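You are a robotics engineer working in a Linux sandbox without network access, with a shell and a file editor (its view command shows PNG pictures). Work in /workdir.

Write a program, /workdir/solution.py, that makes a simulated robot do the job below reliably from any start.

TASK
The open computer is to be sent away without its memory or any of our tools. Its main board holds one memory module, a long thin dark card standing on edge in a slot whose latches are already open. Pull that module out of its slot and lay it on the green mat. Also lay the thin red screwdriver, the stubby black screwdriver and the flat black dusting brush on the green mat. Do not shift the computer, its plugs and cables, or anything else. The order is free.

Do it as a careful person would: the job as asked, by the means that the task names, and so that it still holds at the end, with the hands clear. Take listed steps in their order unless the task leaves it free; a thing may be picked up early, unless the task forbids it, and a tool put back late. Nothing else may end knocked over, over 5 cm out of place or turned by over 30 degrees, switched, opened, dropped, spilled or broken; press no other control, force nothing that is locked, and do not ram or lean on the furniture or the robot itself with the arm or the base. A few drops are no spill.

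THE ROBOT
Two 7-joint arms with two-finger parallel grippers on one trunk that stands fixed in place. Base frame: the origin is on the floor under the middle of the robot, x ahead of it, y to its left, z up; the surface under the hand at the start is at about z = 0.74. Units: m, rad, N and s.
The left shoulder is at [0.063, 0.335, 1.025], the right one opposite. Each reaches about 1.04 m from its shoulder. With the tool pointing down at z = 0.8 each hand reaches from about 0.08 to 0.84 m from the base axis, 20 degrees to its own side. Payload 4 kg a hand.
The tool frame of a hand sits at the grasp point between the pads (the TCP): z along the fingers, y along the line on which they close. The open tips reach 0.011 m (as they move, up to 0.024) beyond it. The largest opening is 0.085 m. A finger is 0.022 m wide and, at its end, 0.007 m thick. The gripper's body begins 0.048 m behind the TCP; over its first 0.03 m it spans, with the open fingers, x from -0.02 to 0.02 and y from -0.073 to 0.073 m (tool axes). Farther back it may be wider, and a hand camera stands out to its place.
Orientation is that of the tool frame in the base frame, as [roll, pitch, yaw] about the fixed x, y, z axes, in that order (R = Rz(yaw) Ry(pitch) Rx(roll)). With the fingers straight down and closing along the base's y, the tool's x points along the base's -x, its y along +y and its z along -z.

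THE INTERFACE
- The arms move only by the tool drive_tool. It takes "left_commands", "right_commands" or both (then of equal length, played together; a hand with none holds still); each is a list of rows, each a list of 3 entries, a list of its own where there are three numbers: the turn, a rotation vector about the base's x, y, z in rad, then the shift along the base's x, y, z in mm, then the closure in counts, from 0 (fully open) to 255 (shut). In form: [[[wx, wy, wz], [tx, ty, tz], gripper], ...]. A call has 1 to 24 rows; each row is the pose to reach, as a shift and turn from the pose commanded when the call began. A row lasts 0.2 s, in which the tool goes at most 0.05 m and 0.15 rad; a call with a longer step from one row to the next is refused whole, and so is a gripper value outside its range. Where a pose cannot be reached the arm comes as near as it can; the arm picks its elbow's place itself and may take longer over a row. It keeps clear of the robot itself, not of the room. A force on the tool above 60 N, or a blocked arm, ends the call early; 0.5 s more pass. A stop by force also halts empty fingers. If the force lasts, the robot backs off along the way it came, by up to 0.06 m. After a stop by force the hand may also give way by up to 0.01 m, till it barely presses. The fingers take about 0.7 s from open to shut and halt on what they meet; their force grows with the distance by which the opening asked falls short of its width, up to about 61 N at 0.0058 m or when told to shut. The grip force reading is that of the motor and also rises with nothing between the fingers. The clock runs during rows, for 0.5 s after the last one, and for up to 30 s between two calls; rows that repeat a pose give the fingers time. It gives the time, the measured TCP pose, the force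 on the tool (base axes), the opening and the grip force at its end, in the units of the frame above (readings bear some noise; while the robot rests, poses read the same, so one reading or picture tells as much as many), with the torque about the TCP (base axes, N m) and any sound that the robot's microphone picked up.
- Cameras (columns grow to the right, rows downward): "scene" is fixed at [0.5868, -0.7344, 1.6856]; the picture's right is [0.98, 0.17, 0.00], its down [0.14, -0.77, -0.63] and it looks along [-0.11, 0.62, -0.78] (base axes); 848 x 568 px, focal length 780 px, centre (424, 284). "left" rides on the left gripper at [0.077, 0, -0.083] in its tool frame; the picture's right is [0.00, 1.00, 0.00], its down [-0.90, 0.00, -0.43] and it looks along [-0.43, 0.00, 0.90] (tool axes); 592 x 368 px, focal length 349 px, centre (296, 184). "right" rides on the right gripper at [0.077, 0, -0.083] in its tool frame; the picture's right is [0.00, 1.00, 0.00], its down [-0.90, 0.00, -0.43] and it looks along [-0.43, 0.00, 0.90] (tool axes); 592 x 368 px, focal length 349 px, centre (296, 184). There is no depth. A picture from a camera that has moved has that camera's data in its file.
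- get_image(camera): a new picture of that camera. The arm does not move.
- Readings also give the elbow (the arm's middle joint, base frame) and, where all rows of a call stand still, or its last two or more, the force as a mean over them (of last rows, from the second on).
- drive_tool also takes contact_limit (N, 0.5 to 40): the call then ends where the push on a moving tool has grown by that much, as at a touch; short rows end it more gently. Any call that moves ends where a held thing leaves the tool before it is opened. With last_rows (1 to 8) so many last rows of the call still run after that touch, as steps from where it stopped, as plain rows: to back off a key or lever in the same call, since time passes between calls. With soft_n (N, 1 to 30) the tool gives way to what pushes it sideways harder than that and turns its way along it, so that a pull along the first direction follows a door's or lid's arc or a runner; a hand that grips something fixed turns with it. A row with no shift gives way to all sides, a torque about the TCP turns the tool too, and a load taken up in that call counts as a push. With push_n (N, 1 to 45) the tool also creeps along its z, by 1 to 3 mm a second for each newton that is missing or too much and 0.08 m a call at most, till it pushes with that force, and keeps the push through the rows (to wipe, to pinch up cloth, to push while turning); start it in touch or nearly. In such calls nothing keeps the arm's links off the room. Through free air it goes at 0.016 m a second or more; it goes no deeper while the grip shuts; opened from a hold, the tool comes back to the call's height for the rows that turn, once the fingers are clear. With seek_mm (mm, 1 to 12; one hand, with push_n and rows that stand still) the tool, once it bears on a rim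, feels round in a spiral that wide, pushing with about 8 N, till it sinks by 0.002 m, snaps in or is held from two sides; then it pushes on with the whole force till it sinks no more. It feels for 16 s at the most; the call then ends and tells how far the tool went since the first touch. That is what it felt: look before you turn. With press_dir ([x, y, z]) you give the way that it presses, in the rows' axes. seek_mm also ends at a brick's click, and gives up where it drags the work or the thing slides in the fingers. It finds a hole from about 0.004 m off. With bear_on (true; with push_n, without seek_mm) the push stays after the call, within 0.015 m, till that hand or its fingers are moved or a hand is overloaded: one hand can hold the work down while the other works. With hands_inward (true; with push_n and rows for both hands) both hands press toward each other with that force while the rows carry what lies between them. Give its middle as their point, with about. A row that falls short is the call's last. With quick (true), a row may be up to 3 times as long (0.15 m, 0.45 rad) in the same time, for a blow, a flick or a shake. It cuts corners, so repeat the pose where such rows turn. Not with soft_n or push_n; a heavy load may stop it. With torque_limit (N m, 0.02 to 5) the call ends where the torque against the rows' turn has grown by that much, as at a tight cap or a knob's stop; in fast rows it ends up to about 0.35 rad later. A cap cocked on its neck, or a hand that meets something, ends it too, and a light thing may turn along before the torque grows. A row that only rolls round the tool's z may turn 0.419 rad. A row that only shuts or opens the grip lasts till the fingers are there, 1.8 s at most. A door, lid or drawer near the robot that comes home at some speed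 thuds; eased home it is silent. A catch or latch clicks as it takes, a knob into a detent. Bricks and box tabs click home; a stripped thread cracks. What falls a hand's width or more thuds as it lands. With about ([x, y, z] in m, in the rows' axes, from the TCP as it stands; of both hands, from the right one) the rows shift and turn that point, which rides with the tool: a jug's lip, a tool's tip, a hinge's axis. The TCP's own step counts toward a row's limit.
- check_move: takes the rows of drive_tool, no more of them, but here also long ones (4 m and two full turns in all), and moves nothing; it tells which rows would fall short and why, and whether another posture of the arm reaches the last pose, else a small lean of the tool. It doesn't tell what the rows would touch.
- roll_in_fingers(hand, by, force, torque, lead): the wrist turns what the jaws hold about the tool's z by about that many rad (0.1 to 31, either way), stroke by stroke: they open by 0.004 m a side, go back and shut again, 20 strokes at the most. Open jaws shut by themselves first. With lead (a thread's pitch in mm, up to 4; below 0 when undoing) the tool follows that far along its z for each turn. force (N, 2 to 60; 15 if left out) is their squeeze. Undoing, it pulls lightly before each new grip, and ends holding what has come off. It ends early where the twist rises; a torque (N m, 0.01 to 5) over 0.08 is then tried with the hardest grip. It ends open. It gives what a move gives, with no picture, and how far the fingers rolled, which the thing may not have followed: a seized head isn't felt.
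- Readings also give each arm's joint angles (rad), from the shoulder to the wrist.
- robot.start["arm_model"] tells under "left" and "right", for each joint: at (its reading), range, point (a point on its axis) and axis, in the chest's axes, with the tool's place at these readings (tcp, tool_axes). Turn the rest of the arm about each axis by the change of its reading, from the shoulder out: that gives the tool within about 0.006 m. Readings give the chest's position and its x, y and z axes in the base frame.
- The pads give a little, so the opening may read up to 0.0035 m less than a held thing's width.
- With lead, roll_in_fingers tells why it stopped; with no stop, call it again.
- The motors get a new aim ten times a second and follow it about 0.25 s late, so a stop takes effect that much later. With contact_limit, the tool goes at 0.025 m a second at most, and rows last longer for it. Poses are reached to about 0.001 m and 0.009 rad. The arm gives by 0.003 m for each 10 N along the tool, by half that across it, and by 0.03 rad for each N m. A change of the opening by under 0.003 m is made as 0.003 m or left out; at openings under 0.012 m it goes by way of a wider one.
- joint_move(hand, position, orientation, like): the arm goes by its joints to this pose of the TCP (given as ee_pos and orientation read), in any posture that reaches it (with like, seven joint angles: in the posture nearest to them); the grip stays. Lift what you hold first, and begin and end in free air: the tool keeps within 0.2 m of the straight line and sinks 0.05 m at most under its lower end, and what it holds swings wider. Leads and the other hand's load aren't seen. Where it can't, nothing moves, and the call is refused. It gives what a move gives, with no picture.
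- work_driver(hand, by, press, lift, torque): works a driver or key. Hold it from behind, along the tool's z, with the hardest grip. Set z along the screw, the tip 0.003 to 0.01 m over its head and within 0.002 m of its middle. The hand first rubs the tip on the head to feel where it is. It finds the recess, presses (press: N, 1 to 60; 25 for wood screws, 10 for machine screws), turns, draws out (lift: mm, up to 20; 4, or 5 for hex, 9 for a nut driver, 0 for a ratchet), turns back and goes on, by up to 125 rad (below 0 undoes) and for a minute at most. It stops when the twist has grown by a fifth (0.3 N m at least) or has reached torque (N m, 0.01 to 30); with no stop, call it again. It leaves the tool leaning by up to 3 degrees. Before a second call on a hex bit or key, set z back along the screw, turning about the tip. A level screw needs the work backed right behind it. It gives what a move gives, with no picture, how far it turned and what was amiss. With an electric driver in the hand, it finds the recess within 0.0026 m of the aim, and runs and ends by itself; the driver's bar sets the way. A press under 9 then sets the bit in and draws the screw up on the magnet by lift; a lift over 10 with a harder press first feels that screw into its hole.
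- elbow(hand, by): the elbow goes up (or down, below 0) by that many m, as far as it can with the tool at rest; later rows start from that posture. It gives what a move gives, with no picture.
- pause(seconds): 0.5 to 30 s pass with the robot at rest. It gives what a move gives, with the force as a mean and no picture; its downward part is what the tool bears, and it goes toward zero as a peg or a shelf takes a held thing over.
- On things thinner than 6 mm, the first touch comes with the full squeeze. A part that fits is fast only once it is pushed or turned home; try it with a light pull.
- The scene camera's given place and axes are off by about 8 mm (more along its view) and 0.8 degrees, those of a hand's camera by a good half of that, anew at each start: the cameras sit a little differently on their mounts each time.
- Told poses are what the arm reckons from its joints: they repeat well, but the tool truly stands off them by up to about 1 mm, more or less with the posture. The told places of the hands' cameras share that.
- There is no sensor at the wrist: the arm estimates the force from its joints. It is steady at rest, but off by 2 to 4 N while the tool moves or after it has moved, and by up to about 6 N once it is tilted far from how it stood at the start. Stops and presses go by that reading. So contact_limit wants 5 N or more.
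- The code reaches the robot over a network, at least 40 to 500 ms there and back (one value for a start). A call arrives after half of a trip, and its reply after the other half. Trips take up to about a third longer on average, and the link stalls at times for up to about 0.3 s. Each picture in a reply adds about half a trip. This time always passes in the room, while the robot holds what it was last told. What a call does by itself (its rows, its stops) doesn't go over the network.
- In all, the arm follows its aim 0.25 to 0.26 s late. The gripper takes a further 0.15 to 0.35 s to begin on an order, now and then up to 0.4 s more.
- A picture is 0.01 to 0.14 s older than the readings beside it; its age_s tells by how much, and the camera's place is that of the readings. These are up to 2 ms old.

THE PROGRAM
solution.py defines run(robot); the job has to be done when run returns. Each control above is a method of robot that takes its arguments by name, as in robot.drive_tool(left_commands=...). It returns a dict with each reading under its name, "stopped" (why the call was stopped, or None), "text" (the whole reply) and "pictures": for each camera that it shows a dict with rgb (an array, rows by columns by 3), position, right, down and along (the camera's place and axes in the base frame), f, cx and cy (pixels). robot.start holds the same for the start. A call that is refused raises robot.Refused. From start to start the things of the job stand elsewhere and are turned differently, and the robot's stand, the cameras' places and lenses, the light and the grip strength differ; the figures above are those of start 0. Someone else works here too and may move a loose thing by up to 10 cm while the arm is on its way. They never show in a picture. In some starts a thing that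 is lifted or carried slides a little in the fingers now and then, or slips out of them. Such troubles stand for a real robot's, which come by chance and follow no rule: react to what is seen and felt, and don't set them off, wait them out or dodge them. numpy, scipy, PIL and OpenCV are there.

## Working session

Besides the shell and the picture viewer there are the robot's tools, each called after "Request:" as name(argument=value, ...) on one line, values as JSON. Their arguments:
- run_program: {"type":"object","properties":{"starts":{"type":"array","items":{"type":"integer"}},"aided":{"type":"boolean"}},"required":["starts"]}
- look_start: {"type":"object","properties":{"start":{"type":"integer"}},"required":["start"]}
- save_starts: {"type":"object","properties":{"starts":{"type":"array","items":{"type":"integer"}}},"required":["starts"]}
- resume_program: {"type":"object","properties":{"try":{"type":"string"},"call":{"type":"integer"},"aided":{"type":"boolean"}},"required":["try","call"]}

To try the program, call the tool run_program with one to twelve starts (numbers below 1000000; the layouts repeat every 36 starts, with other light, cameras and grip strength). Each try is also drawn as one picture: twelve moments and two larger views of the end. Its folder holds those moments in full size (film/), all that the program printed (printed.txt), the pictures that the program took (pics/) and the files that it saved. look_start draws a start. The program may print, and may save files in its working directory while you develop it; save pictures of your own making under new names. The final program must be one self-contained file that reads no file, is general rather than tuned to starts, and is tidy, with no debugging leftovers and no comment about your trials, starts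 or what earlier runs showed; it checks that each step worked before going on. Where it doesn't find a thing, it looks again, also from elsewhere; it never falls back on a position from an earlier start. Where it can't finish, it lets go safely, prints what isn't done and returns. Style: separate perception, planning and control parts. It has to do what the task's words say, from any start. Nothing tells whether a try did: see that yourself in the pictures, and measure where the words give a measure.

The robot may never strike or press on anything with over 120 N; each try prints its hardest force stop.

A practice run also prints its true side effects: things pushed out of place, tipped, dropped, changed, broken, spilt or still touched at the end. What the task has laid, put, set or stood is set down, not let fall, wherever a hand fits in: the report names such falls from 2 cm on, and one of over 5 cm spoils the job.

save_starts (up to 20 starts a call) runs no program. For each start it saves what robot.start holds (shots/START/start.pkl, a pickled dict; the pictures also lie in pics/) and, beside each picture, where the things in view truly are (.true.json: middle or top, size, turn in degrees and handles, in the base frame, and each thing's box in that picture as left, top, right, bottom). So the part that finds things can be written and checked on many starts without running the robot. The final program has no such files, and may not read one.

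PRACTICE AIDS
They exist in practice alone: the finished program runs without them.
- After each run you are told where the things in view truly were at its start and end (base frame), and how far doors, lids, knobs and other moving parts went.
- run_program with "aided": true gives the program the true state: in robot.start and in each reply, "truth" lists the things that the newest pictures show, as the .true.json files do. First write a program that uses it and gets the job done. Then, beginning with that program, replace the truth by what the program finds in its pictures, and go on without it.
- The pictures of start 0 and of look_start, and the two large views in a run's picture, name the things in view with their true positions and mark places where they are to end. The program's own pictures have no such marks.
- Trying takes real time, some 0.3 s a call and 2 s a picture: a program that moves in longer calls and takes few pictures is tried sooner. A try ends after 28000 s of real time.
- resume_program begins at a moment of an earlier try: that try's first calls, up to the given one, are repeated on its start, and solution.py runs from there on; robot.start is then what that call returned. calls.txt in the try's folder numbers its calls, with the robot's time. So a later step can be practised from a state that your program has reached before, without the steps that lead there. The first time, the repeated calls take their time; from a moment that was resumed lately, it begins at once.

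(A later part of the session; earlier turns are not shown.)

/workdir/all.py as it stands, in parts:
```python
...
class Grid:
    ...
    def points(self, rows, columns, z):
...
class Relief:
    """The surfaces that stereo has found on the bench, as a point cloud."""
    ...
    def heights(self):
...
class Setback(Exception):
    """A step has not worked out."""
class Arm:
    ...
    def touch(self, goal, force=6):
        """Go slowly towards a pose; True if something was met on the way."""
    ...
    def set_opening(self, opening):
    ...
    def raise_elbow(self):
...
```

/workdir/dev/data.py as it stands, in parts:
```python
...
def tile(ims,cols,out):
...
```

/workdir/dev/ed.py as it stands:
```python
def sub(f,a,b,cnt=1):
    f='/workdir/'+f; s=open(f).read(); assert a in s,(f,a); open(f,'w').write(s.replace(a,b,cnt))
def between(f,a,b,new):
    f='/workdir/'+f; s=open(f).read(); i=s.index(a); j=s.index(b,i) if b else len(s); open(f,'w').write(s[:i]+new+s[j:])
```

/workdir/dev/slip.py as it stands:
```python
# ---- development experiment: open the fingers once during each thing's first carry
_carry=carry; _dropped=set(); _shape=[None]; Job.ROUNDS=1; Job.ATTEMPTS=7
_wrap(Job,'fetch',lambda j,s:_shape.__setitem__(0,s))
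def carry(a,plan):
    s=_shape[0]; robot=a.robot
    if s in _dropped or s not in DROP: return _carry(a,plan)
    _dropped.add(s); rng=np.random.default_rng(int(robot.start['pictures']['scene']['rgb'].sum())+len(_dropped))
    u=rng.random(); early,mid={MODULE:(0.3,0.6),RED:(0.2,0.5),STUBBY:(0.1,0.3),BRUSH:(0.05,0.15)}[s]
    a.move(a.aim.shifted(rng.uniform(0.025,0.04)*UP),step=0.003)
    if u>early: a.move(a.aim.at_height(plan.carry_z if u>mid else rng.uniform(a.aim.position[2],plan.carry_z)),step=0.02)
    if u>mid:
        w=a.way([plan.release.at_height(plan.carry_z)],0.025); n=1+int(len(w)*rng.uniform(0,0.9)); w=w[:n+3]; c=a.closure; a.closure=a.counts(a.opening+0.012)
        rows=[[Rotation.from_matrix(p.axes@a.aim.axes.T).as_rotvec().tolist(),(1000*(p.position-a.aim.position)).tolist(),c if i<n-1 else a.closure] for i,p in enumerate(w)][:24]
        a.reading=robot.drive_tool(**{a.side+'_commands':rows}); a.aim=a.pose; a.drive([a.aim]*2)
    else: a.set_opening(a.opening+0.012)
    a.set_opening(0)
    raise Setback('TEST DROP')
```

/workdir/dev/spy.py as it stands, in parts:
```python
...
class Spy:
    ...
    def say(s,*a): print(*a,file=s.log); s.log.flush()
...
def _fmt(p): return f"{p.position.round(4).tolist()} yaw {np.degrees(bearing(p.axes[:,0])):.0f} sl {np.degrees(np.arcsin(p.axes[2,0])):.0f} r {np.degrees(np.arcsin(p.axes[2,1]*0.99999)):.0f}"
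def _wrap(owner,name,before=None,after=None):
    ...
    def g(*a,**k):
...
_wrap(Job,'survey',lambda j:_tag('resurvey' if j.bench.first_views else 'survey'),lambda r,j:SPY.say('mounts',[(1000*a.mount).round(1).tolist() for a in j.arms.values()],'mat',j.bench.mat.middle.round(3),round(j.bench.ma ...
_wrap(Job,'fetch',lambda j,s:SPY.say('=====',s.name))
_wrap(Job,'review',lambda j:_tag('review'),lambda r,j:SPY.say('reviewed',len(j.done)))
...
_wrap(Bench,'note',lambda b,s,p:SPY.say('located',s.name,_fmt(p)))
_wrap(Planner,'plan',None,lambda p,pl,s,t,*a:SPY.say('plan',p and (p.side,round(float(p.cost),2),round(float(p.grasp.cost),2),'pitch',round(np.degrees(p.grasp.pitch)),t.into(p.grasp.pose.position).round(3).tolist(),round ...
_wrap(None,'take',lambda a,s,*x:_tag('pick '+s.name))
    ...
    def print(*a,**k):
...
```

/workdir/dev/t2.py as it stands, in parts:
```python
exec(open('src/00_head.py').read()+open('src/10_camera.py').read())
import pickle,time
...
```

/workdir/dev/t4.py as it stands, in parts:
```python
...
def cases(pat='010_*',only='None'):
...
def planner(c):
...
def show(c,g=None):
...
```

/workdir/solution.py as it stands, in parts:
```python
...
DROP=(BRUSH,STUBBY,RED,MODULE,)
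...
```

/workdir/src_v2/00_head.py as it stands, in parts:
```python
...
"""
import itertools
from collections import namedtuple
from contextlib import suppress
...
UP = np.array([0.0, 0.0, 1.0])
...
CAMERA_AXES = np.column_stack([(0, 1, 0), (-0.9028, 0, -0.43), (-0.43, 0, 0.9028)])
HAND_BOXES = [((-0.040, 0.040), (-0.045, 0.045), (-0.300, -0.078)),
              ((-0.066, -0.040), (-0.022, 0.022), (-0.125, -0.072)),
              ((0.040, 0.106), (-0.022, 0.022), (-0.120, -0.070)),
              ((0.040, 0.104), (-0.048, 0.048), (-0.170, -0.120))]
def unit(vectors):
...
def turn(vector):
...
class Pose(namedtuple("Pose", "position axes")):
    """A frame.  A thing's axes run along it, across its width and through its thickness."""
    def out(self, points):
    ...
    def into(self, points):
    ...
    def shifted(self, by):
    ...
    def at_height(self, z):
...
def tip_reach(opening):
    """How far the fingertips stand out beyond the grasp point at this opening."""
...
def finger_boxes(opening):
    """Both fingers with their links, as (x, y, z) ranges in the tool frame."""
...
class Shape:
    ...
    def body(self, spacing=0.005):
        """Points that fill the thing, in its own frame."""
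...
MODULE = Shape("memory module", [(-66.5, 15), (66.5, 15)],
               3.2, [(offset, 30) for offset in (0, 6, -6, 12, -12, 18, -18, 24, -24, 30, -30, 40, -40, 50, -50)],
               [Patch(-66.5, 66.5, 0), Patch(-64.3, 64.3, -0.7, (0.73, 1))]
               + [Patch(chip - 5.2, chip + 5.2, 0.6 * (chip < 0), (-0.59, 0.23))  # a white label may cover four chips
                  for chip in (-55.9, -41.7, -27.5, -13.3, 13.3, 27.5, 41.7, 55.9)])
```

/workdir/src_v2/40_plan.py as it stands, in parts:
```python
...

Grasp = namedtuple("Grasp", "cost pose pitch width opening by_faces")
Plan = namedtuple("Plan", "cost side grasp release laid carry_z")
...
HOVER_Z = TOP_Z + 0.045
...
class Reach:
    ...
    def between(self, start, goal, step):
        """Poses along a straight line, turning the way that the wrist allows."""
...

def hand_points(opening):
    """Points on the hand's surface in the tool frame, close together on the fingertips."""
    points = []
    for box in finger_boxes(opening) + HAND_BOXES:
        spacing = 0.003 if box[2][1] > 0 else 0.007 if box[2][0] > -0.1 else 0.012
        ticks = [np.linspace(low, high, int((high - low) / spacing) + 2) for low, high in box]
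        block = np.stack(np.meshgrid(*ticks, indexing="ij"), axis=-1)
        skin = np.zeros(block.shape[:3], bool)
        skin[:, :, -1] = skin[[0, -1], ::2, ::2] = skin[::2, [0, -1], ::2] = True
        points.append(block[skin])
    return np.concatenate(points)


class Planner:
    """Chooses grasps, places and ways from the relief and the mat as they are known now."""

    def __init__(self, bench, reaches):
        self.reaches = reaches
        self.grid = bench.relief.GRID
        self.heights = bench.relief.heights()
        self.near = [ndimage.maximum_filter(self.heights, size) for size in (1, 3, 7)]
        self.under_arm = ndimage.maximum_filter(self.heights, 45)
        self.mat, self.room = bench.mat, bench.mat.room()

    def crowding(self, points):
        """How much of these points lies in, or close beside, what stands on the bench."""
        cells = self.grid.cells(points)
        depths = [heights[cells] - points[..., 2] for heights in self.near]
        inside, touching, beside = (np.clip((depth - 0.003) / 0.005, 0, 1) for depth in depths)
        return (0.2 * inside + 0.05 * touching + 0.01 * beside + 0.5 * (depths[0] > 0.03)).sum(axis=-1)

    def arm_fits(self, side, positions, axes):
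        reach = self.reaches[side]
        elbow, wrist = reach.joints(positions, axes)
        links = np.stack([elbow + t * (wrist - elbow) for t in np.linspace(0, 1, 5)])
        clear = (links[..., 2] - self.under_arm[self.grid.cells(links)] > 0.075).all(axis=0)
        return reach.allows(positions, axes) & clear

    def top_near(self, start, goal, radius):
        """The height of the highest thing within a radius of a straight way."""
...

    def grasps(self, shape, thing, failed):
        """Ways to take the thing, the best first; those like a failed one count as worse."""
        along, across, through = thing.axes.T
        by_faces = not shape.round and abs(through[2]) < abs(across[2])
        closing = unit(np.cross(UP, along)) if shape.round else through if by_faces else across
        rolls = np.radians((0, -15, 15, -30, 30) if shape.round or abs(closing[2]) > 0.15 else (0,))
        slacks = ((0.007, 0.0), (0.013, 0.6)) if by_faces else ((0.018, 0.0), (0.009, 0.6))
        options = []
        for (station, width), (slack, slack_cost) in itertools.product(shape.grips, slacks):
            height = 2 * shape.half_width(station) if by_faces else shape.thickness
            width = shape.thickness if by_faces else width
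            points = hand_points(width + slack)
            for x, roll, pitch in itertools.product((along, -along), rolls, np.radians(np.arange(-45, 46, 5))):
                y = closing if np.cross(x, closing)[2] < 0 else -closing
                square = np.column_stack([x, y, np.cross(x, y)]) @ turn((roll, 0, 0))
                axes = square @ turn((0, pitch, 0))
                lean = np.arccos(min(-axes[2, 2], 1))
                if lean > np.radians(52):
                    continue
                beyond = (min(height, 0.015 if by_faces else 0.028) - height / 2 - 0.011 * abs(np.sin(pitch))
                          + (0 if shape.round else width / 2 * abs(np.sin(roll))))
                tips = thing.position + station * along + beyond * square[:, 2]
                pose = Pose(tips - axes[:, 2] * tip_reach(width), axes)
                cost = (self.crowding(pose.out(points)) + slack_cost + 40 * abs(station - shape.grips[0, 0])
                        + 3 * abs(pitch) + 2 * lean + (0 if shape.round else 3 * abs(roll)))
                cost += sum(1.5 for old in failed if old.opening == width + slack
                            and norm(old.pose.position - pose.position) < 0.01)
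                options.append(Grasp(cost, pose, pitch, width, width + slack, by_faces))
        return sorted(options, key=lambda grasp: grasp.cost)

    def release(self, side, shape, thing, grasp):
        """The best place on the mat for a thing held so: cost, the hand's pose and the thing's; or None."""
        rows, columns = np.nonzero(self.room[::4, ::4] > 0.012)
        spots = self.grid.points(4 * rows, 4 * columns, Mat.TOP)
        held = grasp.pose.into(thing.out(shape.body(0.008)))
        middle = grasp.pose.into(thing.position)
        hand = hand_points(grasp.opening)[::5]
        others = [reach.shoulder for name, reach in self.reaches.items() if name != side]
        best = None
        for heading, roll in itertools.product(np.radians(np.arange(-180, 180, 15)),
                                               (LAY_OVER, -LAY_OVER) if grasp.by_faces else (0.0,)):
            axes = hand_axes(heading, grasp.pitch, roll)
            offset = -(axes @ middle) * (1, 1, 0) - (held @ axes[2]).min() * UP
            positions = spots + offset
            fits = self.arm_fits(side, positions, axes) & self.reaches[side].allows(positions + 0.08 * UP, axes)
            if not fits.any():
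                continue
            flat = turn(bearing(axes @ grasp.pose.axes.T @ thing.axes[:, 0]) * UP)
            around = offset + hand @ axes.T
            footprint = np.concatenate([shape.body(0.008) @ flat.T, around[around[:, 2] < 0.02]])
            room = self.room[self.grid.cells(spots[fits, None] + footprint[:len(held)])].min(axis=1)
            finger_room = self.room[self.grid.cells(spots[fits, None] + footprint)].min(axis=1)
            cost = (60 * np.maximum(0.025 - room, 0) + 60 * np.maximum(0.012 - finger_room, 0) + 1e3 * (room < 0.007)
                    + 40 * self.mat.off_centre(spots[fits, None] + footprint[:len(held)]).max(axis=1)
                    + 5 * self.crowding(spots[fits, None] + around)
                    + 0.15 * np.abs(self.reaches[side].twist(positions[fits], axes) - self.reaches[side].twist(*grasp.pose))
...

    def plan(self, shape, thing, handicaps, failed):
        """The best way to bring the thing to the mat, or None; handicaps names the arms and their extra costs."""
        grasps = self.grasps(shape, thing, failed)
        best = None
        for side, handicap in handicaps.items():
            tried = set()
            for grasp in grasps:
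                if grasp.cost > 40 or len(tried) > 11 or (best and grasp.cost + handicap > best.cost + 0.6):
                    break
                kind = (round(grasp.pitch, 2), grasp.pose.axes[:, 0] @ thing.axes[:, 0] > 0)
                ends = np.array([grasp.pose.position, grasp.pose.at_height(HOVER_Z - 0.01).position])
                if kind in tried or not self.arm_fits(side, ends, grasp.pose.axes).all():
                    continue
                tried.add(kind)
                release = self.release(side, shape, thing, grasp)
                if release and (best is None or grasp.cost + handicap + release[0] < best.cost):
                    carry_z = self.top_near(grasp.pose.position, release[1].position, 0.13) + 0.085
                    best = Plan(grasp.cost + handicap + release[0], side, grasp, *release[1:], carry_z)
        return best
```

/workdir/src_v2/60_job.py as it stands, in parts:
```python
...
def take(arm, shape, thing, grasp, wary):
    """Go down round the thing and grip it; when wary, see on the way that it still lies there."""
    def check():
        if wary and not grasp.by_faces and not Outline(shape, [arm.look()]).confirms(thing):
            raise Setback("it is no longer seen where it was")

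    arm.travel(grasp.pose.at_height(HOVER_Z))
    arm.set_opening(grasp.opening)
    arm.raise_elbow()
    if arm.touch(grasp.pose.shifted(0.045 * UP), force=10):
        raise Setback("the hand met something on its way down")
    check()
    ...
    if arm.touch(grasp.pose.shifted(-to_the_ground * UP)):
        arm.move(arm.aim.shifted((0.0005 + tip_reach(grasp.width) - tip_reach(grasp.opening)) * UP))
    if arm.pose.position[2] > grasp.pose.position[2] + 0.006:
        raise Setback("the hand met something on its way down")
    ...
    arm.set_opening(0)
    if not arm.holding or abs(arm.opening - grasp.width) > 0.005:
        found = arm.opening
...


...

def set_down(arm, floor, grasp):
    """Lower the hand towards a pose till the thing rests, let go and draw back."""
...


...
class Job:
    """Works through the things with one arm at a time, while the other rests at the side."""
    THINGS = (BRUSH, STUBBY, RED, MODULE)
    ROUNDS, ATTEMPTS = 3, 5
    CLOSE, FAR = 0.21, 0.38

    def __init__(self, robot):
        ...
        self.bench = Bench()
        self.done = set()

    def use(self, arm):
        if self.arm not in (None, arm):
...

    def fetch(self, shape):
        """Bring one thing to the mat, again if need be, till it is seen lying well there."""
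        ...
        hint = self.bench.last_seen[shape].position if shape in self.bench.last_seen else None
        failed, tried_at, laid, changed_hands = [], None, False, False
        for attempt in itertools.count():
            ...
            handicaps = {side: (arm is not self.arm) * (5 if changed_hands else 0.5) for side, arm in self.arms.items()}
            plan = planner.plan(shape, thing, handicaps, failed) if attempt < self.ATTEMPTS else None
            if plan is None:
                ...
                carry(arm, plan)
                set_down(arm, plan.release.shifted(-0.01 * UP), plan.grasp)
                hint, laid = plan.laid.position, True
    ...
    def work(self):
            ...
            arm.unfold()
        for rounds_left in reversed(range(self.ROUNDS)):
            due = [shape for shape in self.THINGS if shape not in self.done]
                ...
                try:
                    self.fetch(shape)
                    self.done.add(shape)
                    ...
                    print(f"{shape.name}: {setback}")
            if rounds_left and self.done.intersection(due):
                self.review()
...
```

View /workdir/dev/a.png

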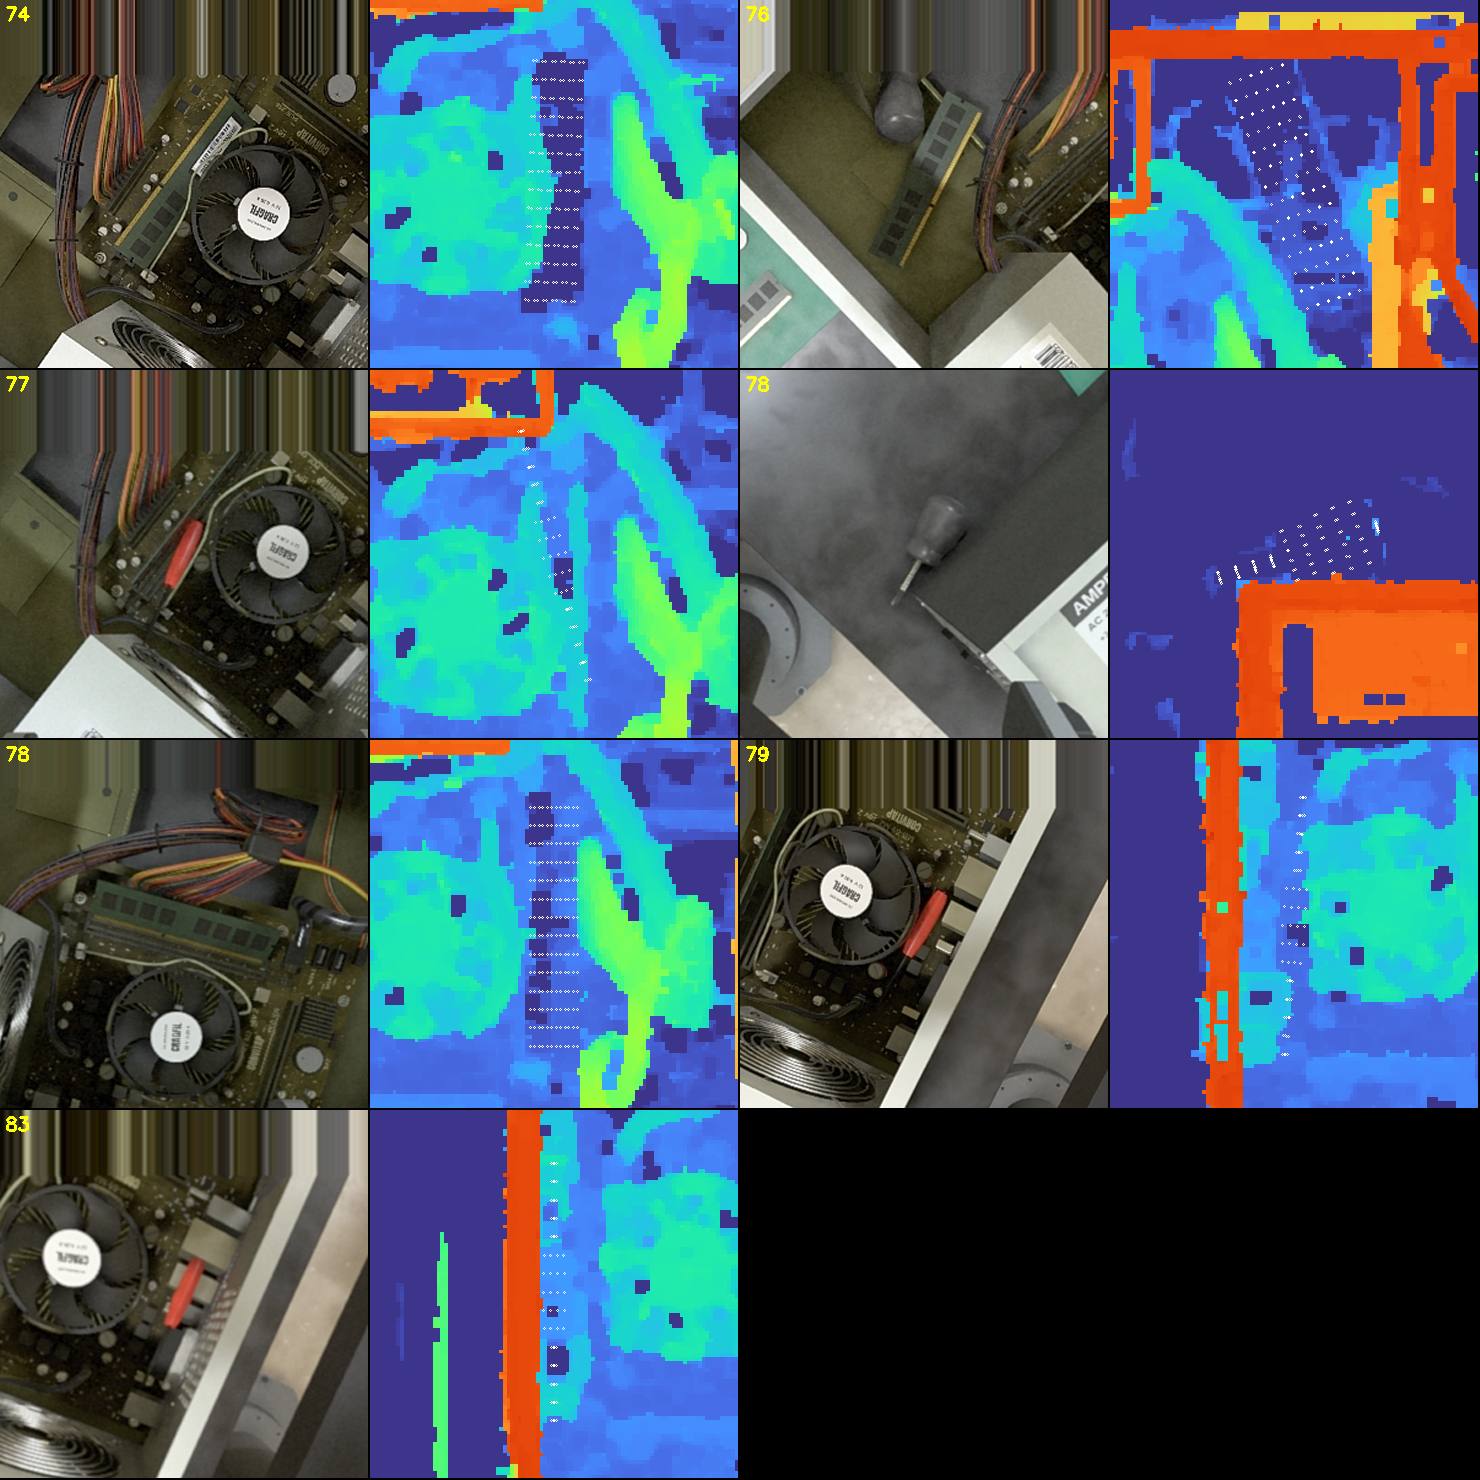

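```bash
cd /workdir/runs && for f in 00[4-9]*/log.txt 010*/log.txt; do awk -v f=${f%/*} '/^-- pick/{t=$3} /^  [0-9].*left the tool/{s=$0; sub(/ F .*/,"",s); w=1} w&&/TRUTH/{if(w==1){x=$0; sub(/.*TRUTH [a-z ]*/,"",x); print f,t,s,"->",x; w=0}}' $f; done; ../dev/ll 010_start74 | tail -32 | head -22
```

```text
005_start2    349.7 drive l [0.6607, 0.1628, 0.7958] -> [0.702, 0.144, 0.744] 164.0 90 [0.742, 0.745]
005_start2    391.9 drive l [0.6999, 0.1383, 0.7732] -> [0.707, 0.134, 0.744] -66.0 90 [0.742, 0.745]
007_start15 dusting   158.5 drive r [0.6497, -0.3262, 0.9526] -> [0.599, 0.126, 0.746] -35.0 0 [0.742, 0.75]
007_start15 thin   385.3 drive l [0.3942, -0.2753, 0.8447] -> [0.392, -0.257, 0.807] -1.0 0 [0.802, 0.813]
007_start36 dusting   166.8 drive r [0.6641, 0.1231, 0.8076] -> [0.661, 0.098, 0.746] 91.0 0 [0.742, 0.75]
007_start36 stubby   268.6 drive l [0.5303, 0.1407, 1.0293] -> [0.527, 0.078, 0.749] 85.0 166 [0.722, 0.777]
007_start39 memory   670.9 drive l [0.41, -0.1732, 0.829] -> [0.409, -0.21, 0.765] 2.0 82 [0.761, 0.768]
010_start74 stubby   463.4 drive l [0.3937, -0.0633, 1.0166] -> [0.418, -0.058, 0.91] 32.0 100 [0.885, 0.934]
010_start77 memory   998.2 drive l [0.6285, 0.1049, 0.7692] -> [0.643, 0.101, 0.744] -97.0 90 [0.742, 0.745]
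010_start78 memory   717.5 drive r [0.5113, -0.1617, 0.8927] -> [0.522, -0.213, 0.771] 0.0 52 [0.76, 0.782]
010_start81 thin   784.2 drive l [0.3331, -0.234, 0.9356] -> [0.489, -0.279, 0.752] -107.0 61 [0.735, 0.77]
  797.0 drive l [0.4691, -0.1429, 0.9799] F [-2.0, 1.3, 1.6] op 0.0851 0.0   
  799.1 drive l [0.3984, -0.1412, 0.981] F [2.4, 0.6, 2.9] op 0.0851 0.0   
standing 0.40 [0.4605, -0.2339, 0.7559] yaw 88 sl 0 r 90 | 0.28 [0.3838, -0.3092, 0.7515] yaw -0 sl 0 r 90 | 0.28 [0.3838, -0.3092, 0.7515] yaw -0 sl 0 r 90
search 0.48 [0.4497, -0.2163, 0.7653] yaw -92 sl -0 r 32 | 0.25 [0.5849, -0.1753, 0.8726] yaw 90 sl 1 r -0 | 0.25 [0.5852, -0.1563, 0.8719] yaw 91 sl 2 r -1
located memory module [0.4497, -0.2163, 0.7653] yaw -92 sl -0 r 32
plan ('left', 37.38, 37.17, 'pitch', 10, [-0.054, 0.005, 0.019], 0.048, '[0.72, 0.188, 0.7436] yaw -45 sl 0 r 0', 1.003)
-- pick memory module
  824.5 drive l [0.4456, -0.163, 0.9894] F [-0.9, 1.5, 3.0] op 0.0851 0.2   
  826.6 drive l [0.4456, -0.1631, 0.9896] F [-0.9, 1.7, 2.8] op 0.0485 0.1   
  833.1 drive l [0.4461, -0.1621, 0.8965] F [-0.6, -1.2, 0.2] op 0.0485 0.0 {'contact_limit': 10}  
  837.5 drive l [0.4455, -0.1622, 0.8304] F [0.6, 0.3, 1.4] op 0.0485 0.0 {'contact_limit': 10}  
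confirms True 0.23
  839.9 drive l [0.4458, -0.1619, 0.8287] F [0.9, 0.1, 1.8] op 0.0485 0.1 {'contact_limit': 6} stopped in row 3 (left hand): the force on the tool changed by as much 
  841.0 drive l [0.4462, -0.1615, 0.8311] F [0.2, 0.8, 1.2] op 0.0485 0.0   
>> memory module: the hand met something on its way down
-- close memory module
  844.4 drive l [0.389, -0.2151, 0.9812] F [0.8, 1.2, 2.3] op 0.0485 0.1   
  846.3 drive l [0.3889, -0.2152, 0.981] F [0.1, 1.3, 2.3] op 0.0851 0.1   
  848.3 drive l [0.4599, -0.2149, 0.9803] F [0.9, 1.5, 1.1] op 0.0851 0.0   
  850.5 drive l [0.4599, -0.1436, 0.9807] F [-0.3, 1.4, 3.0] op 0.0851 0.0   
  852.5 drive l [0.3887, -0.1445, 0.9809] F [-0.6, 1.0, 1.8] op 0.0851 0.0   
standing 0.36 [0.4603, -0.2356, 0.7551] yaw 88 sl 0 r 90 | 0.26 [0.3839, -0.3091, 0.7521] yaw -0 sl 0 r 90 | 0.25 [0.3729, -0.3091, 0.7521] yaw -1 sl 0 r 90
```

```bash
cd /workdir/dev && cat > p.py <<'E'
from ed import *
f='src/00_head.py'
sub(f,'import itertools\n','import functools\nimport heapq\nimport itertools\n')
f='src/40_plan.py'
sub(f,'"cost pose pitch width opening by_faces"','"cost pose pitch width opening depth by_faces"')
sub(f,'def hand_points(opening):','@functools.lru_cache(maxsize=None)\ndef hand_points(opening):')
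sub(f,'class Planner:','''def seated(shape, thing):
    """Whether the thing stands upright in a slot rather than lies loose."""
    return shape is MODULE and abs(thing.axes[2, 1]) > 0.98


def grasp_options(shape, thing):
    """All ways to put the fingers round a thing; the plainer one is, the less it costs."""
    along = thing.axes[:, 0]
    rolls, skews = ([0], [0]) if seated(shape, thing) else np.radians(range(-45, 46, 15)), np.radians((0, -25, 25))
    pitches = np.radians(range(-45, 46, 5))
    pitching = turn(np.outer(pitches, (0, 1, 0)))
    for x, roll, skew, (station, breadth) in itertools.product((along, -along), rolls, skews, shape.grips):
        y = unit(np.cross(x, UP))
        square = np.column_stack([x, y, np.cross(x, y)]) @ turn((roll, 0, 0))
        shares = np.eye(2) if shape.round else np.abs(square[:, 1:].T @ thing.axes[:, 1:])
        width, height = shares @ (breadth, shape.thickness)
        by_faces = shares[0, 1] > shares[0, 0]
        depth = min(height, 0.015 if by_faces else 0.028)
        awkward = 40 * abs(station - shape.grips[0, 0]) + 7 * abs(skew) + 6 * shares.min()
        slacks = ((0.007, 0.0), (0.013, 0.6)) if by_faces else ((0.018, 0.0), (0.009, 0.6), (0.004, 3.0))
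        for pitch, axes in zip(pitches, square @ turn(skew * UP) @ pitching):
            lean = np.arccos(min(-axes[2, 2], 1))
            tips = thing.position + station * along + (depth - height / 2 - 0.011 * abs(np.sin(pitch))) * square[:, 2]
            pose = Pose(tips - axes[:, 2] * tip_reach(width), axes)
            for slack, tightness in slacks if lean < np.radians(55) else ():
                opening = round((width + 0.022 * abs(np.sin(skew))) / np.cos(skew) + slack, 3)
                yield Grasp(awkward + tightness + 3 * abs(pitch) + 2 * lean, pose, pitch, width, opening, depth, by_faces)


def likeness(first, second):
    """How alike two poses of the hand are, from 0 to 1."""
    return np.exp(-(norm(first.position - second.position) / 0.02) ** 2 - (norm(first.axes - second.axes) / 0.8) ** 2)


class Planner:''')
sub(f,'''([0], [0]) if seated(shape, thing) else np.radians(range(-45, 46, 15)), np.radians((0, -25, 25))''','''([0], [0]) if seated(shape, thing) else (np.radians(range(-45, 46, 15)), np.radians((0, -25, 25)))''')
between(f,'    def crowding(self','    def arm_fits','''    def crowding(self, points):
        """A cost for how many of these points lie in or close beside the relief, and for how deep in it they go."""
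        cells = self.grid.cells(points)
        core, *depths = (heights[cells] - points[..., 2] for heights in self.near)
        inside, touching, beside = (np.clip((depth - 0.003) / 0.005, 0, 1).sum(axis=-1) for depth in depths)
        deep = np.partition(core, -4)[..., -4]
        return 10 * np.log1p(0.02 * inside + 0.005 * touching + 0.001 * beside) + 500 * np.maximum(deep - 0.008, 0)

''')
sub(f,'self.near = [ndimage.maximum_filter(self.heights, size) for size in (1, 3, 7)]','''self.near = [ndimage.minimum_filter(self.heights, 3)]
        self.near += [ndimage.maximum_filter(self.heights, size) for size in (1, 3, 7)]''')
between(f,'    def grasps(self','    def release','''    def grasps(self, shape, thing, failed):
        """Ways to take the thing, the best first; crowded ones and those like a failed one count as worse."""
        rated = []
        for number, grasp in enumerate(sorted(grasp_options(shape, thing), key=lambda option: option.cost)):
            while rated and rated[0][0] < grasp.cost:
                yield heapq.heappop(rated)[2]
            cost = (grasp.cost + self.crowding(grasp.pose.out(hand_points(grasp.opening)))
                    + sum((1.5 + 0.4 * old.cost) * likeness(old.pose, grasp.pose) for old in failed))
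            heapq.heappush(rated, (cost, number, grasp._replace(cost=cost)))
        yield from (grasp for _, _, grasp in sorted(rated))

''')
between(f,'    def plan(self',None,'''    def plan(self, shape, thing, handicaps, failed, limit):
        """The best way to bring the thing to the mat, or None; handicaps names the arms and their extra costs."""
        best, tried = None, set()
        for grasp in self.grasps(shape, thing, failed):
            if grasp.cost > limit or (best and len(tried) > 20):
                break
            ends = np.array([grasp.pose.position, grasp.pose.at_height(HOVER_Z - 0.01).position])
            for side, handicap in handicaps.items():
                kind = (side, grasp.pitch, grasp.pose.axes[:, 0] @ thing.axes[:, 0] > 0)
                if kind in tried or grasp.cost + handicap > limit or not self.arm_fits(side, ends, grasp.pose.axes).all():
                    continue
                tried.add(kind)
                release = self.release(side, shape, thing, grasp)
                if release and (best is None or grasp.cost + handicap + release[0] < best.cost):
                    carry_z = self.top_near(grasp.pose.position, release[1].position, 0.13) + 0.085
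                    best = Plan(grasp.cost + handicap + release[0], side, grasp, *release[1:], carry_z)
                    limit = min(limit, best.cost + 0.6)
        return best


''')
E
python p.py; cat > t5.py <<'E'
from t4 import *
def desc(P,c,g):
    pts=g.pose.out(hand_points(g.opening)); d=P.near[0][P.grid.cells(pts)]-pts[:,2]; k=np.argsort(d)[-4]
    return f"cost {g.cost:.1f} crowd {P.crowding(pts):.1f} deep {1000*d[k]:.0f}@{(1000*hand_points(g.opening)[k]).round()} at {(1000*c['th'].into(g.pose.position)).round()} z {g.pose.axes[:,2].round(2)} y {g.pose.axes[:,1].round(2)} op {g.opening} w {g.width:.3f} {'F' if g.by_faces else ''}"
def draw(c,g):
    im,h=show(c); th=c['th']; pts=g.pose.out(hand_points(g.opening)); d=c['heights'][Relief.GRID.cells(pts)]-pts[:,2]
    for p,q,dd in zip(pts,hand_points(g.opening),d):
        if q[2]>0.015 or dd>0.003: cv2.circle(h,(int(184+(p[0]-th.position[0])*1840),int(184-(p[1]-th.position[1])*1840)),2,(255,0,255) if dd>0.003 else (0,0,0),-1)
    return [im,h]
if __name__=='__main__':
  ims=[]
  for c in cases():
    P=planner(c); t=time.time(); p=P.plan(c['s'],c['th'],{'left':0,'right':0},[],80)
    print(c['run'][9:],c['shape'][:6],round(time.time()-t),p and p.side+' '+desc(P,c,p.grasp),flush=True)
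    if p: ims+=draw(c,p.grasp)[1:]
  tile(ims,4,'a.png')
E
python t5.py
```

```text
74 memory 8 right cost 12.7 crowd 4.7 deep 10@[ -40.  -45. -160.] at [61.  6. 23.] z [ 0.27  0.44 -0.86] y [0.8  0.39 0.45] op 0.061 w 0.030 
76 memory 10 left cost 33.6 crowd 27.1 deep 31@[ 9. 39. 16.] at [ 8.  3. 20.] z [ 0.15  0.13 -0.98] y [-0.68 -0.7  -0.2 ] op 0.052 w 0.030 
77 thin r 4 left cost 17.1 crowd 12.8 deep 13@[  8. -20.  22.] at [-16.  -4.  19.] z [ 0.24 -0.02 -0.97] y [-0.95  0.18 -0.23] op 0.041 w 0.012 
78 stubby 4 left cost 10.6 crowd 3.4 deep 7@[  9. -42.  14.] at [-42. -12.  11.] z [-0.22 -0.72 -0.66] y [ 0.63 -0.62  0.47] op 0.058 w 0.035 
78 memory 8 right cost 12.2 crowd 4.0 deep 3@[ -8. -38.  18.] at [-59.  -7.  22.] z [ 0.3   0.38 -0.87] y [0.78 0.42 0.45] op 0.062 w 0.030 
79 thin r 6 right cost 36.7 crowd 29.2 deep 34@[-3. 23. 23.] at [27. 10. 19.] z [-0.37  0.55 -0.75] y [ 0.61 -0.47 -0.64] op 0.032 w 0.012 
83 thin r 6 right cost 74.2 crowd 67.6 deep 115@[-11. -15.  24.] at [-24. -15.  15.] z [-0.64  0.42 -0.64] y [ 0.71 -0.   -0.71] op 0.016 w 0.012 
```

View /workdir/dev/a.png

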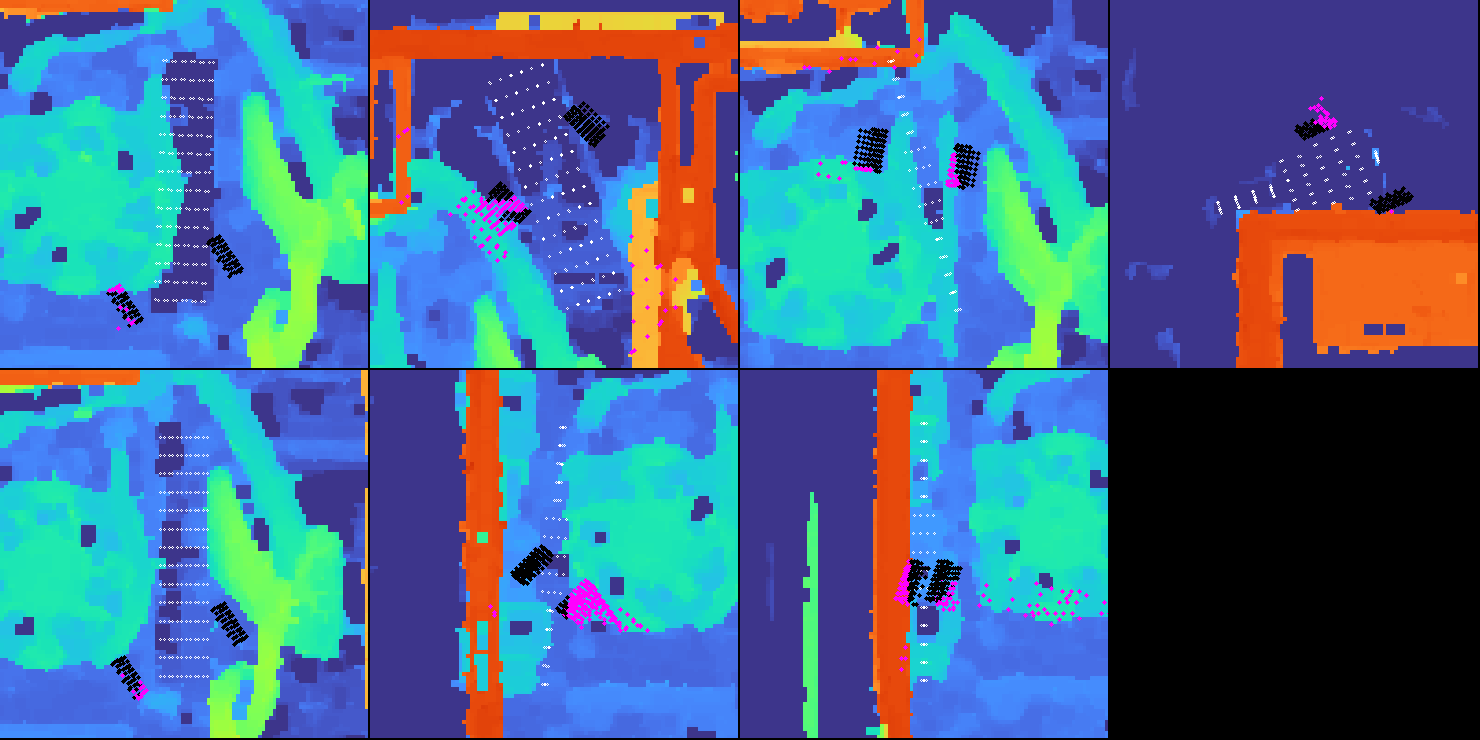

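```bash
cd /workdir/dev && cat > p.py <<'E'
from ed import *
f='src/00_head.py'
sub(f,'''HAND_BOXES = [((-0.040, 0.040), (-0.045, 0.045), (-0.300, -0.078)),
''','''HAND_BOXES = [((-0.040, 0.040), (-0.028, 0.028), (-0.300, -0.078)),
              ((-0.024, 0.024), (-0.045, 0.045), (-0.300, -0.078)),
''')
f='src/40_plan.py'
sub(f,'"cost pose pitch width opening depth by_faces"','"cost pose thing pitch width opening depth by_faces"')
between(f,'def hand_points(opening):','        spacing =','''def hand_points(opening, width):
    """Points on the hand's surface, close together on the fingertips and where they sweep to shut on this width."""
    tip = tip_reach(opening)
    swept = [((-0.011, 0.011), sorted((side * width, side * opening)), (tip - 0.01, tip)) for side in (-0.5, 0.5)]
    points = []
    for box in finger_boxes(opening) + swept + HAND_BOXES:
''')
between(f,'        width, height = shares @','\n\ndef likeness','''        width, height = np.round(shares @ (breadth, shape.thickness), 4)
        by_faces = shares[0, 1] > shares[0, 0]
        depth = min(height, 0.015 if by_faces else 0.028)
        grip, skewing = thing.position + station * along, turn(skew * square[:, 2])
        settled = Pose(grip - station * skewing @ along, skewing @ thing.axes)
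        awkward = 40 * abs(station - shape.grips[0, 0]) + 9 * abs(skew) + 6 * shares.min()
        slacks = ((0.007, 0.0), (0.013, 0.6)) if by_faces else ((0.018, 0.0), (0.009, 0.6), (0.004, 3.0))
        for pitch, axes in zip(pitches, skewing @ square @ pitching):
            lean = np.arccos(min(-axes[2, 2], 1))
            tips = grip + (depth - height / 2 - 0.011 * abs(np.sin(pitch))) * square[:, 2]
            pose = Pose(tips - axes[:, 2] * tip_reach(width), axes)
            for slack, tightness in slacks if lean < np.radians(55) else ():
                opening = round((width + 0.022 * abs(np.sin(skew))) / np.cos(skew) + slack, 3)
                yield Grasp(awkward + tightness + 3 * abs(pitch) + 2 * lean,
                            pose, settled, pitch, width, opening, depth, by_faces)
''')
sub(f,'hand_points(grasp.opening)','hand_points(grasp.opening, grasp.width)',9)
sub(f,'def release(self, side, shape, thing, grasp):','def release(self, side, shape, grasp):')
sub(f,'''        held = grasp.pose.into(thing.out(shape.body(0.008)))
        middle = grasp.pose.into(thing.position)''','''        held = grasp.pose.into(grasp.thing.out(shape.body(0.008)))
        middle = grasp.pose.into(grasp.thing.position)''')
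sub(f,'grasp.pose.axes.T @ thing.axes[:, 0]','grasp.pose.axes.T @ grasp.thing.axes[:, 0]')
sub(f,'self.release(side, shape, thing, grasp)','self.release(side, shape, grasp)')
f='src/60_job.py'
sub(f,'if wary and not grasp.by_faces and','if wary and not seated(shape, thing) and')
sub(f,'grasp.pose.position[2] + 0.006:','grasp.pose.position[2] + max(0.006, 0.6 * grasp.depth):')
between(f,'    if not arm.holding or abs(','def set_down','''    least, most = (0.6 * grasp.width, grasp.width) if shape.round else (0.5 * shape.thickness, shape.grips[0, 1])
    if not least < arm.opening < min(most + 0.005, grasp.opening):
        found = arm.opening
        arm.set_opening(grasp.opening)
        raise Setback(f"the fingers shut to {1000 * found:.0f} mm")
    if seated(shape, thing):
        arm.move(arm.aim.shifted(0.03 * UP), step=0.003)
    elif arm.touch(arm.aim.shifted(0.03 * UP), force=15) and arm.holding:
        raise Setback("it is caught on something")


def carry(arm, plan):
    """Bring the thing over its place."""
    def move(goal, step):
        if not arm.holding:
            raise Setback("it has slipped out of the fingers")
        arm.move(goal, step=step)

    move(arm.aim.at_height(plan.carry_z), 0.02)
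    move(plan.release.at_height(plan.carry_z), 0.025)
    arm.raise_elbow()
    move(plan.release.shifted(0.04 * UP), 0.025)


''')
sub(f,'"""Go down round the thing and grip it; when wary, see on the way that it still lies there."""','"""Go down round the thing, grip it and draw it up a little; when wary, see on the way that it is still there."""')
sub(f,'ROUNDS, ATTEMPTS = 3, 5','GRASP_LIMITS = (15, 35, 60)  # one for each round: tight spots wait till the other things are out of the way\n    ATTEMPTS = 6')
sub(f,'        self.done = set()\n','        self.done = set()\n        self.failed = {shape: [] for shape in self.THINGS}\n')
sub(f,'def fetch(self, shape):','def fetch(self, shape, limit):')
sub(f,'failed, tried_at, laid, changed_hands = [], None, False, False','failed, tried_at, laid, changed_hands = self.failed[shape], None, False, False')
sub(f,'handicaps, failed) if','handicaps, failed, limit) if')
sub(f,'plan.release.shifted(-0.01 * UP)','plan.release.shifted(-0.02 * UP)')
sub(f,'for rounds_left in reversed(range(self.ROUNDS)):','for limit in self.GRASP_LIMITS:')
sub(f,'self.fetch(shape)','self.fetch(shape, limit)')
sub(f,'if rounds_left and self','if limit < max(self.GRASP_LIMITS) and self')
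f='dev/spy.py'
sub(f,"lambda j,s:SPY.say('====='","lambda j,s,*a:SPY.say('====='")
sub(f,"_wrap(Planner,'plan',None,lambda p,pl,s,t,*a:SPY.say('plan',p and (p.side,round(float(p.cost),2),round(float(p.grasp.cost),2),'pitch',round(np.degrees(p.grasp.pitch)),t.into(p.grasp.pose.position).round(3).tolist(),round(float(p.grasp.opening),3),_fmt(p.laid),round(p.carry_z,3))))",
'''def _gfmt(P,t,g):
    hp=hand_points(g.opening,g.width); pts=g.pose.out(hp); d=P.near[0][P.grid.cells(pts)]-pts[:,2]; k=np.argsort(d)[-4]; i=lambda v,m=1000:','.join(str(round(m*x)) for x in v)
    return f"cost {g.cost:.1f} crowd {P.crowding(pts):.1f} deep {1000*d[k]:.0f}@{i(hp[k])} at {i(t.into(g.pose.position))} z{g.pose.position[2]:.3f} Z {i(g.pose.axes[:,2],100)} Y {i(g.pose.axes[:,1],100)} op {i([g.opening,g.width])}{' F' if g.by_faces else ''}"
def _planned(p,pl,s,t,*a):
    line='plan '+(f'{p.side[0]} {p.cost:.1f} {_gfmt(pl,t,p.grasp)}' if p else 'None'); SPY.say(line)
    with open('plans.pk','ab') as f: pickle.dump(dict(shape=s.name,thing=tuple(t),pic=len(SPY.pics)-1,line=line,heights=pl.heights,mat=pl.mat.__dict__,cloud=None),f)
_wrap(Planner,'plan',None,_planned)''')
f='dev/slip.py'
sub(f,'Job.ROUNDS=1; Job.ATTEMPTS=7','Job.GRASP_LIMITS=(60,); Job.ATTEMPTS=8; Job.THINGS=DROP')
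sub(f,'lambda j,s:','lambda j,s,*a:')
sub(f,"    a.move(a.aim.shifted(rng.uniform(0.025,0.04)*UP),step=0.003)\n","")
sub(f,"MODULE:(0.3,0.6)","MODULE:(0.2,0.7)")
sub('dev/t5.py','hand_points(g.opening)','hand_points(g.opening,g.width)',9)
E
python p.py; python t5.py; cat > t6.py <<'E'
from t5 import *
for c in cases(only='plan ('):
    if c['s'] is MODULE:
        P=planner(c); t=time.time(); p=P.plan(c['s'],c['th'],{'left':0,'right':0},[],80)
        if c['run'][9:]!='77' or p.grasp.by_faces: print(c['run'][9:],c['line'][5:28],round(time.time()-t),p and p.side+' '+desc(P,c,p.grasp),flush=True)
E
python t6.py
```

```text
74 memory 12 left cost 23.6 crowd 16.6 deep 14@[-18. -30. -14.] at [-58.  23.  12.] z [-0.48 -0.33 -0.81] y [-0.87  0.03  0.5 ] op 0.024 w 0.017 F
76 memory 11 left cost 35.1 crowd 27.7 deep 31@[ 9. 39. 16.] at [ 8.  3. 20.] z [ 0.15  0.13 -0.98] y [-0.68 -0.7  -0.2 ] op 0.052 w 0.030 
77 thin r 4 left cost 27.6 crowd 22.2 deep 20@[ 3. 15. 22.] at [-18.   2.  20.] z [-0.03 -0.17 -0.98] y [-0.98  0.17  0.  ] op 0.041 w 0.012 
78 stubby 4 left cost 11.7 crowd 3.6 deep 7@[  9. -42.  14.] at [-42. -12.  11.] z [-0.22 -0.72 -0.66] y [ 0.63 -0.62  0.47] op 0.058 w 0.035 
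78 memory 9 right cost 14.3 crowd 5.2 deep 5@[ -8. -31.  18.] at [-59.  -7.  22.] z [ 0.3   0.38 -0.87] y [0.78 0.42 0.45] op 0.062 w 0.030 
79 thin r 6 right cost 37.7 crowd 31.9 deep 34@[ 9. 18. 19.] at [22. 10. 18.] z [-0.44  0.37 -0.81] y [ 0.86 -0.06 -0.5 ] op 0.016 w 0.012 
83 thin r 4 right cost 74.6 crowd 67.9 deep 115@[-11. -15.  24.] at [-24. -15.  15.] z [-0.64  0.42 -0.64] y [ 0.71 -0.   -0.71] op 0.016 w 0.012 
74 ('left', 9.62, 9.26, 'p 3 right cost 9.2 crowd 5.9 deep 9@[ 11. -12.  24.] at [-56.  26.   0.] z [ 0.    0.26 -0.97] y [ 1. -0.  0.] op 0.01 w 0.003 F
74 ('left', 37.38, 37.17,  10 left cost 23.0 crowd 15.9 deep 13@[ -6. -36. -14.] at [-58.  23.  12.] z [-0.48 -0.33 -0.81] y [-0.87  0.03  0.5 ] op 0.024 w 0.017 F
76 ('left', 6.39, 6.83, 'p 12 right cost 5.0 crowd 3.0 deep -2@[  0.  50. -34.] at [-50.  24.   0.] z [ 0.  0. -1.] y [ 1. -0.  0.] op 0.01 w 0.003 F
77 ('left', 9.4, 9.47, 'pi 10 left cost 6.9 crowd 5.4 deep 8@[-3. 18. 19.] at [22. 26.  0.] z [-0.   -0.17 -0.98] y [-1.  0.  0.] op 0.01 w 0.003 F
78 ('right', 8.4, 7.14, 'p 4 right cost 5.9 crowd 3.9 deep -2@[ 18. -29. -19.] at [50. 24. -0.] z [ 0.  0. -1.] y [-1.  0.  0.] op 0.01 w 0.003 F
78 ('right', 5.26, 4.5, 'p 5 left cost 4.2 crowd 2.2 deep -6@[ 18. -23. -14.] at [50. 24. -0.] z [ 0.  0. -1.] y [-1.  0.  0.] op 0.01 w 0.003 F
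79 ('left', 7.85, 7.86, 'p 8 left cost 7.5 crowd 5.0 deep -7@[ 18. -29. -19.] at [52. 25. -0.] z [-0.   -0.09 -1.  ] y [-1.  0.  0.] op 0.01 w 0.003 F
79 ('left', -0.04, 0.16, ' 2 left cost 0.2 crowd 0.2 deep -5@[ 0. 26. 21.] at [ 0.  0. 22.] z [ 0.  0. -1.] y [ 0.17 -0.98  0.  ] op 0.048 w 0.030 
81 ('left', 4.51, 4.3, 'pi 5 left cost 3.7 crowd 2.1 deep -3@[ 13. -29. -22.] at [40. 24. -0.] z [ 0.  0. -1.] y [-1.  0.  0.] op 0.01 w 0.003 F
81 ('left', 4.14, 4.44, 'p 10 left cost 5.0 crowd 2.6 deep -0@[ 18. -23. -14.] at [48. 25. -0.] z [ 0.    0.09 -1.  ] y [-1.  0.  0.] op 0.01 w 0.003 F
81 ('left', 4.89, 5.18, 'p 6 left cost 3.8 crowd 2.2 deep 3@[  6. -29. -14.] at [40. 24. -0.] z [ 0.  0. -1.] y [-1.  0.  0.] op 0.01 w 0.003 F
83 ('left', 5.16, 5.58, 'p 9 left cost 5.5 crowd 3.5 deep -4@[-19.  29. -22.] at [50. 24. -0.] z [ 0.  0. -1.] y [ 1. -0.  0.] op 0.01 w 0.003 F
83 ('left', 12.51, 12.94,  10 left cost 10.3 crowd 1.7 deep -13@[-66. -22. -83.] at [49.  1. 21.] z [-0.    0.09 -1.  ] y [-0.32  0.95  0.08] op 0.061 w 0.030 
```

```bash
cd /workdir && for r in runs/007*; do grep -B1 -m1 "^-- pick memory" $r/log.txt | head -1 | cut -c1-80; done; dev/mk MODULE
```

```text
plan ('left', 3.56, 3.28, 'pitch', 5, [0.026, 0.025, -0.0], 0.01, '[0.656, 0.164
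plan ('left', 2.93, 3.09, 'pitch', 0, [0.04, 0.024, 0.0], 0.01, '[0.664, 0.156, 
plan ('left', 3.8, 3.82, 'pitch', 5, [0.026, 0.025, 0.0], 0.01, '[0.68, 0.148, 0
plan ('left', 2.99, 3.23, 'pitch', 5, [0.026, 0.025, -0.0], 0.01, '[0.744, 0.204
plan ('left', 5.75, 6.04, 'pitch', 5, [0.042, 0.025, 0.0], 0.01, '[0.72, 0.22, 0
plan ('left', 4.75, 3.97, 'pitch', 5, [0.032, 0.025, -0.0], 0.01, '[0.744, 0.164
plan ('right', 2.92, 2.65, 'pitch', -5, [0.022, 0.025, -0.0], 0.01, '[0.816, 0.1
plan ('left', 3.97, 4.07, 'pitch', 0, [0.04, 0.024, -0.0], 0.01, '[0.664, 0.156,
plan ('left', 2.94, 3.36, 'pitch', 0, [0.04, 0.024, 0.0], 0.01, '[0.624, 0.244, 
plan ('left', 3.5, 3.65, 'pitch', 0, [0.04, 0.024, 0.0], 0.01, '[0.744, 0.164, 0
plan ('left', 4.76, 4.84, 'pitch', 5, [0.032, 0.025, -0.0], 0.01, '[0.792, 0.172
plan ('left', 7.24, 7.25, 'pitch', 5, [0.042, 0.025, 0.0], 0.01, '[0.72, 0.244, 
```

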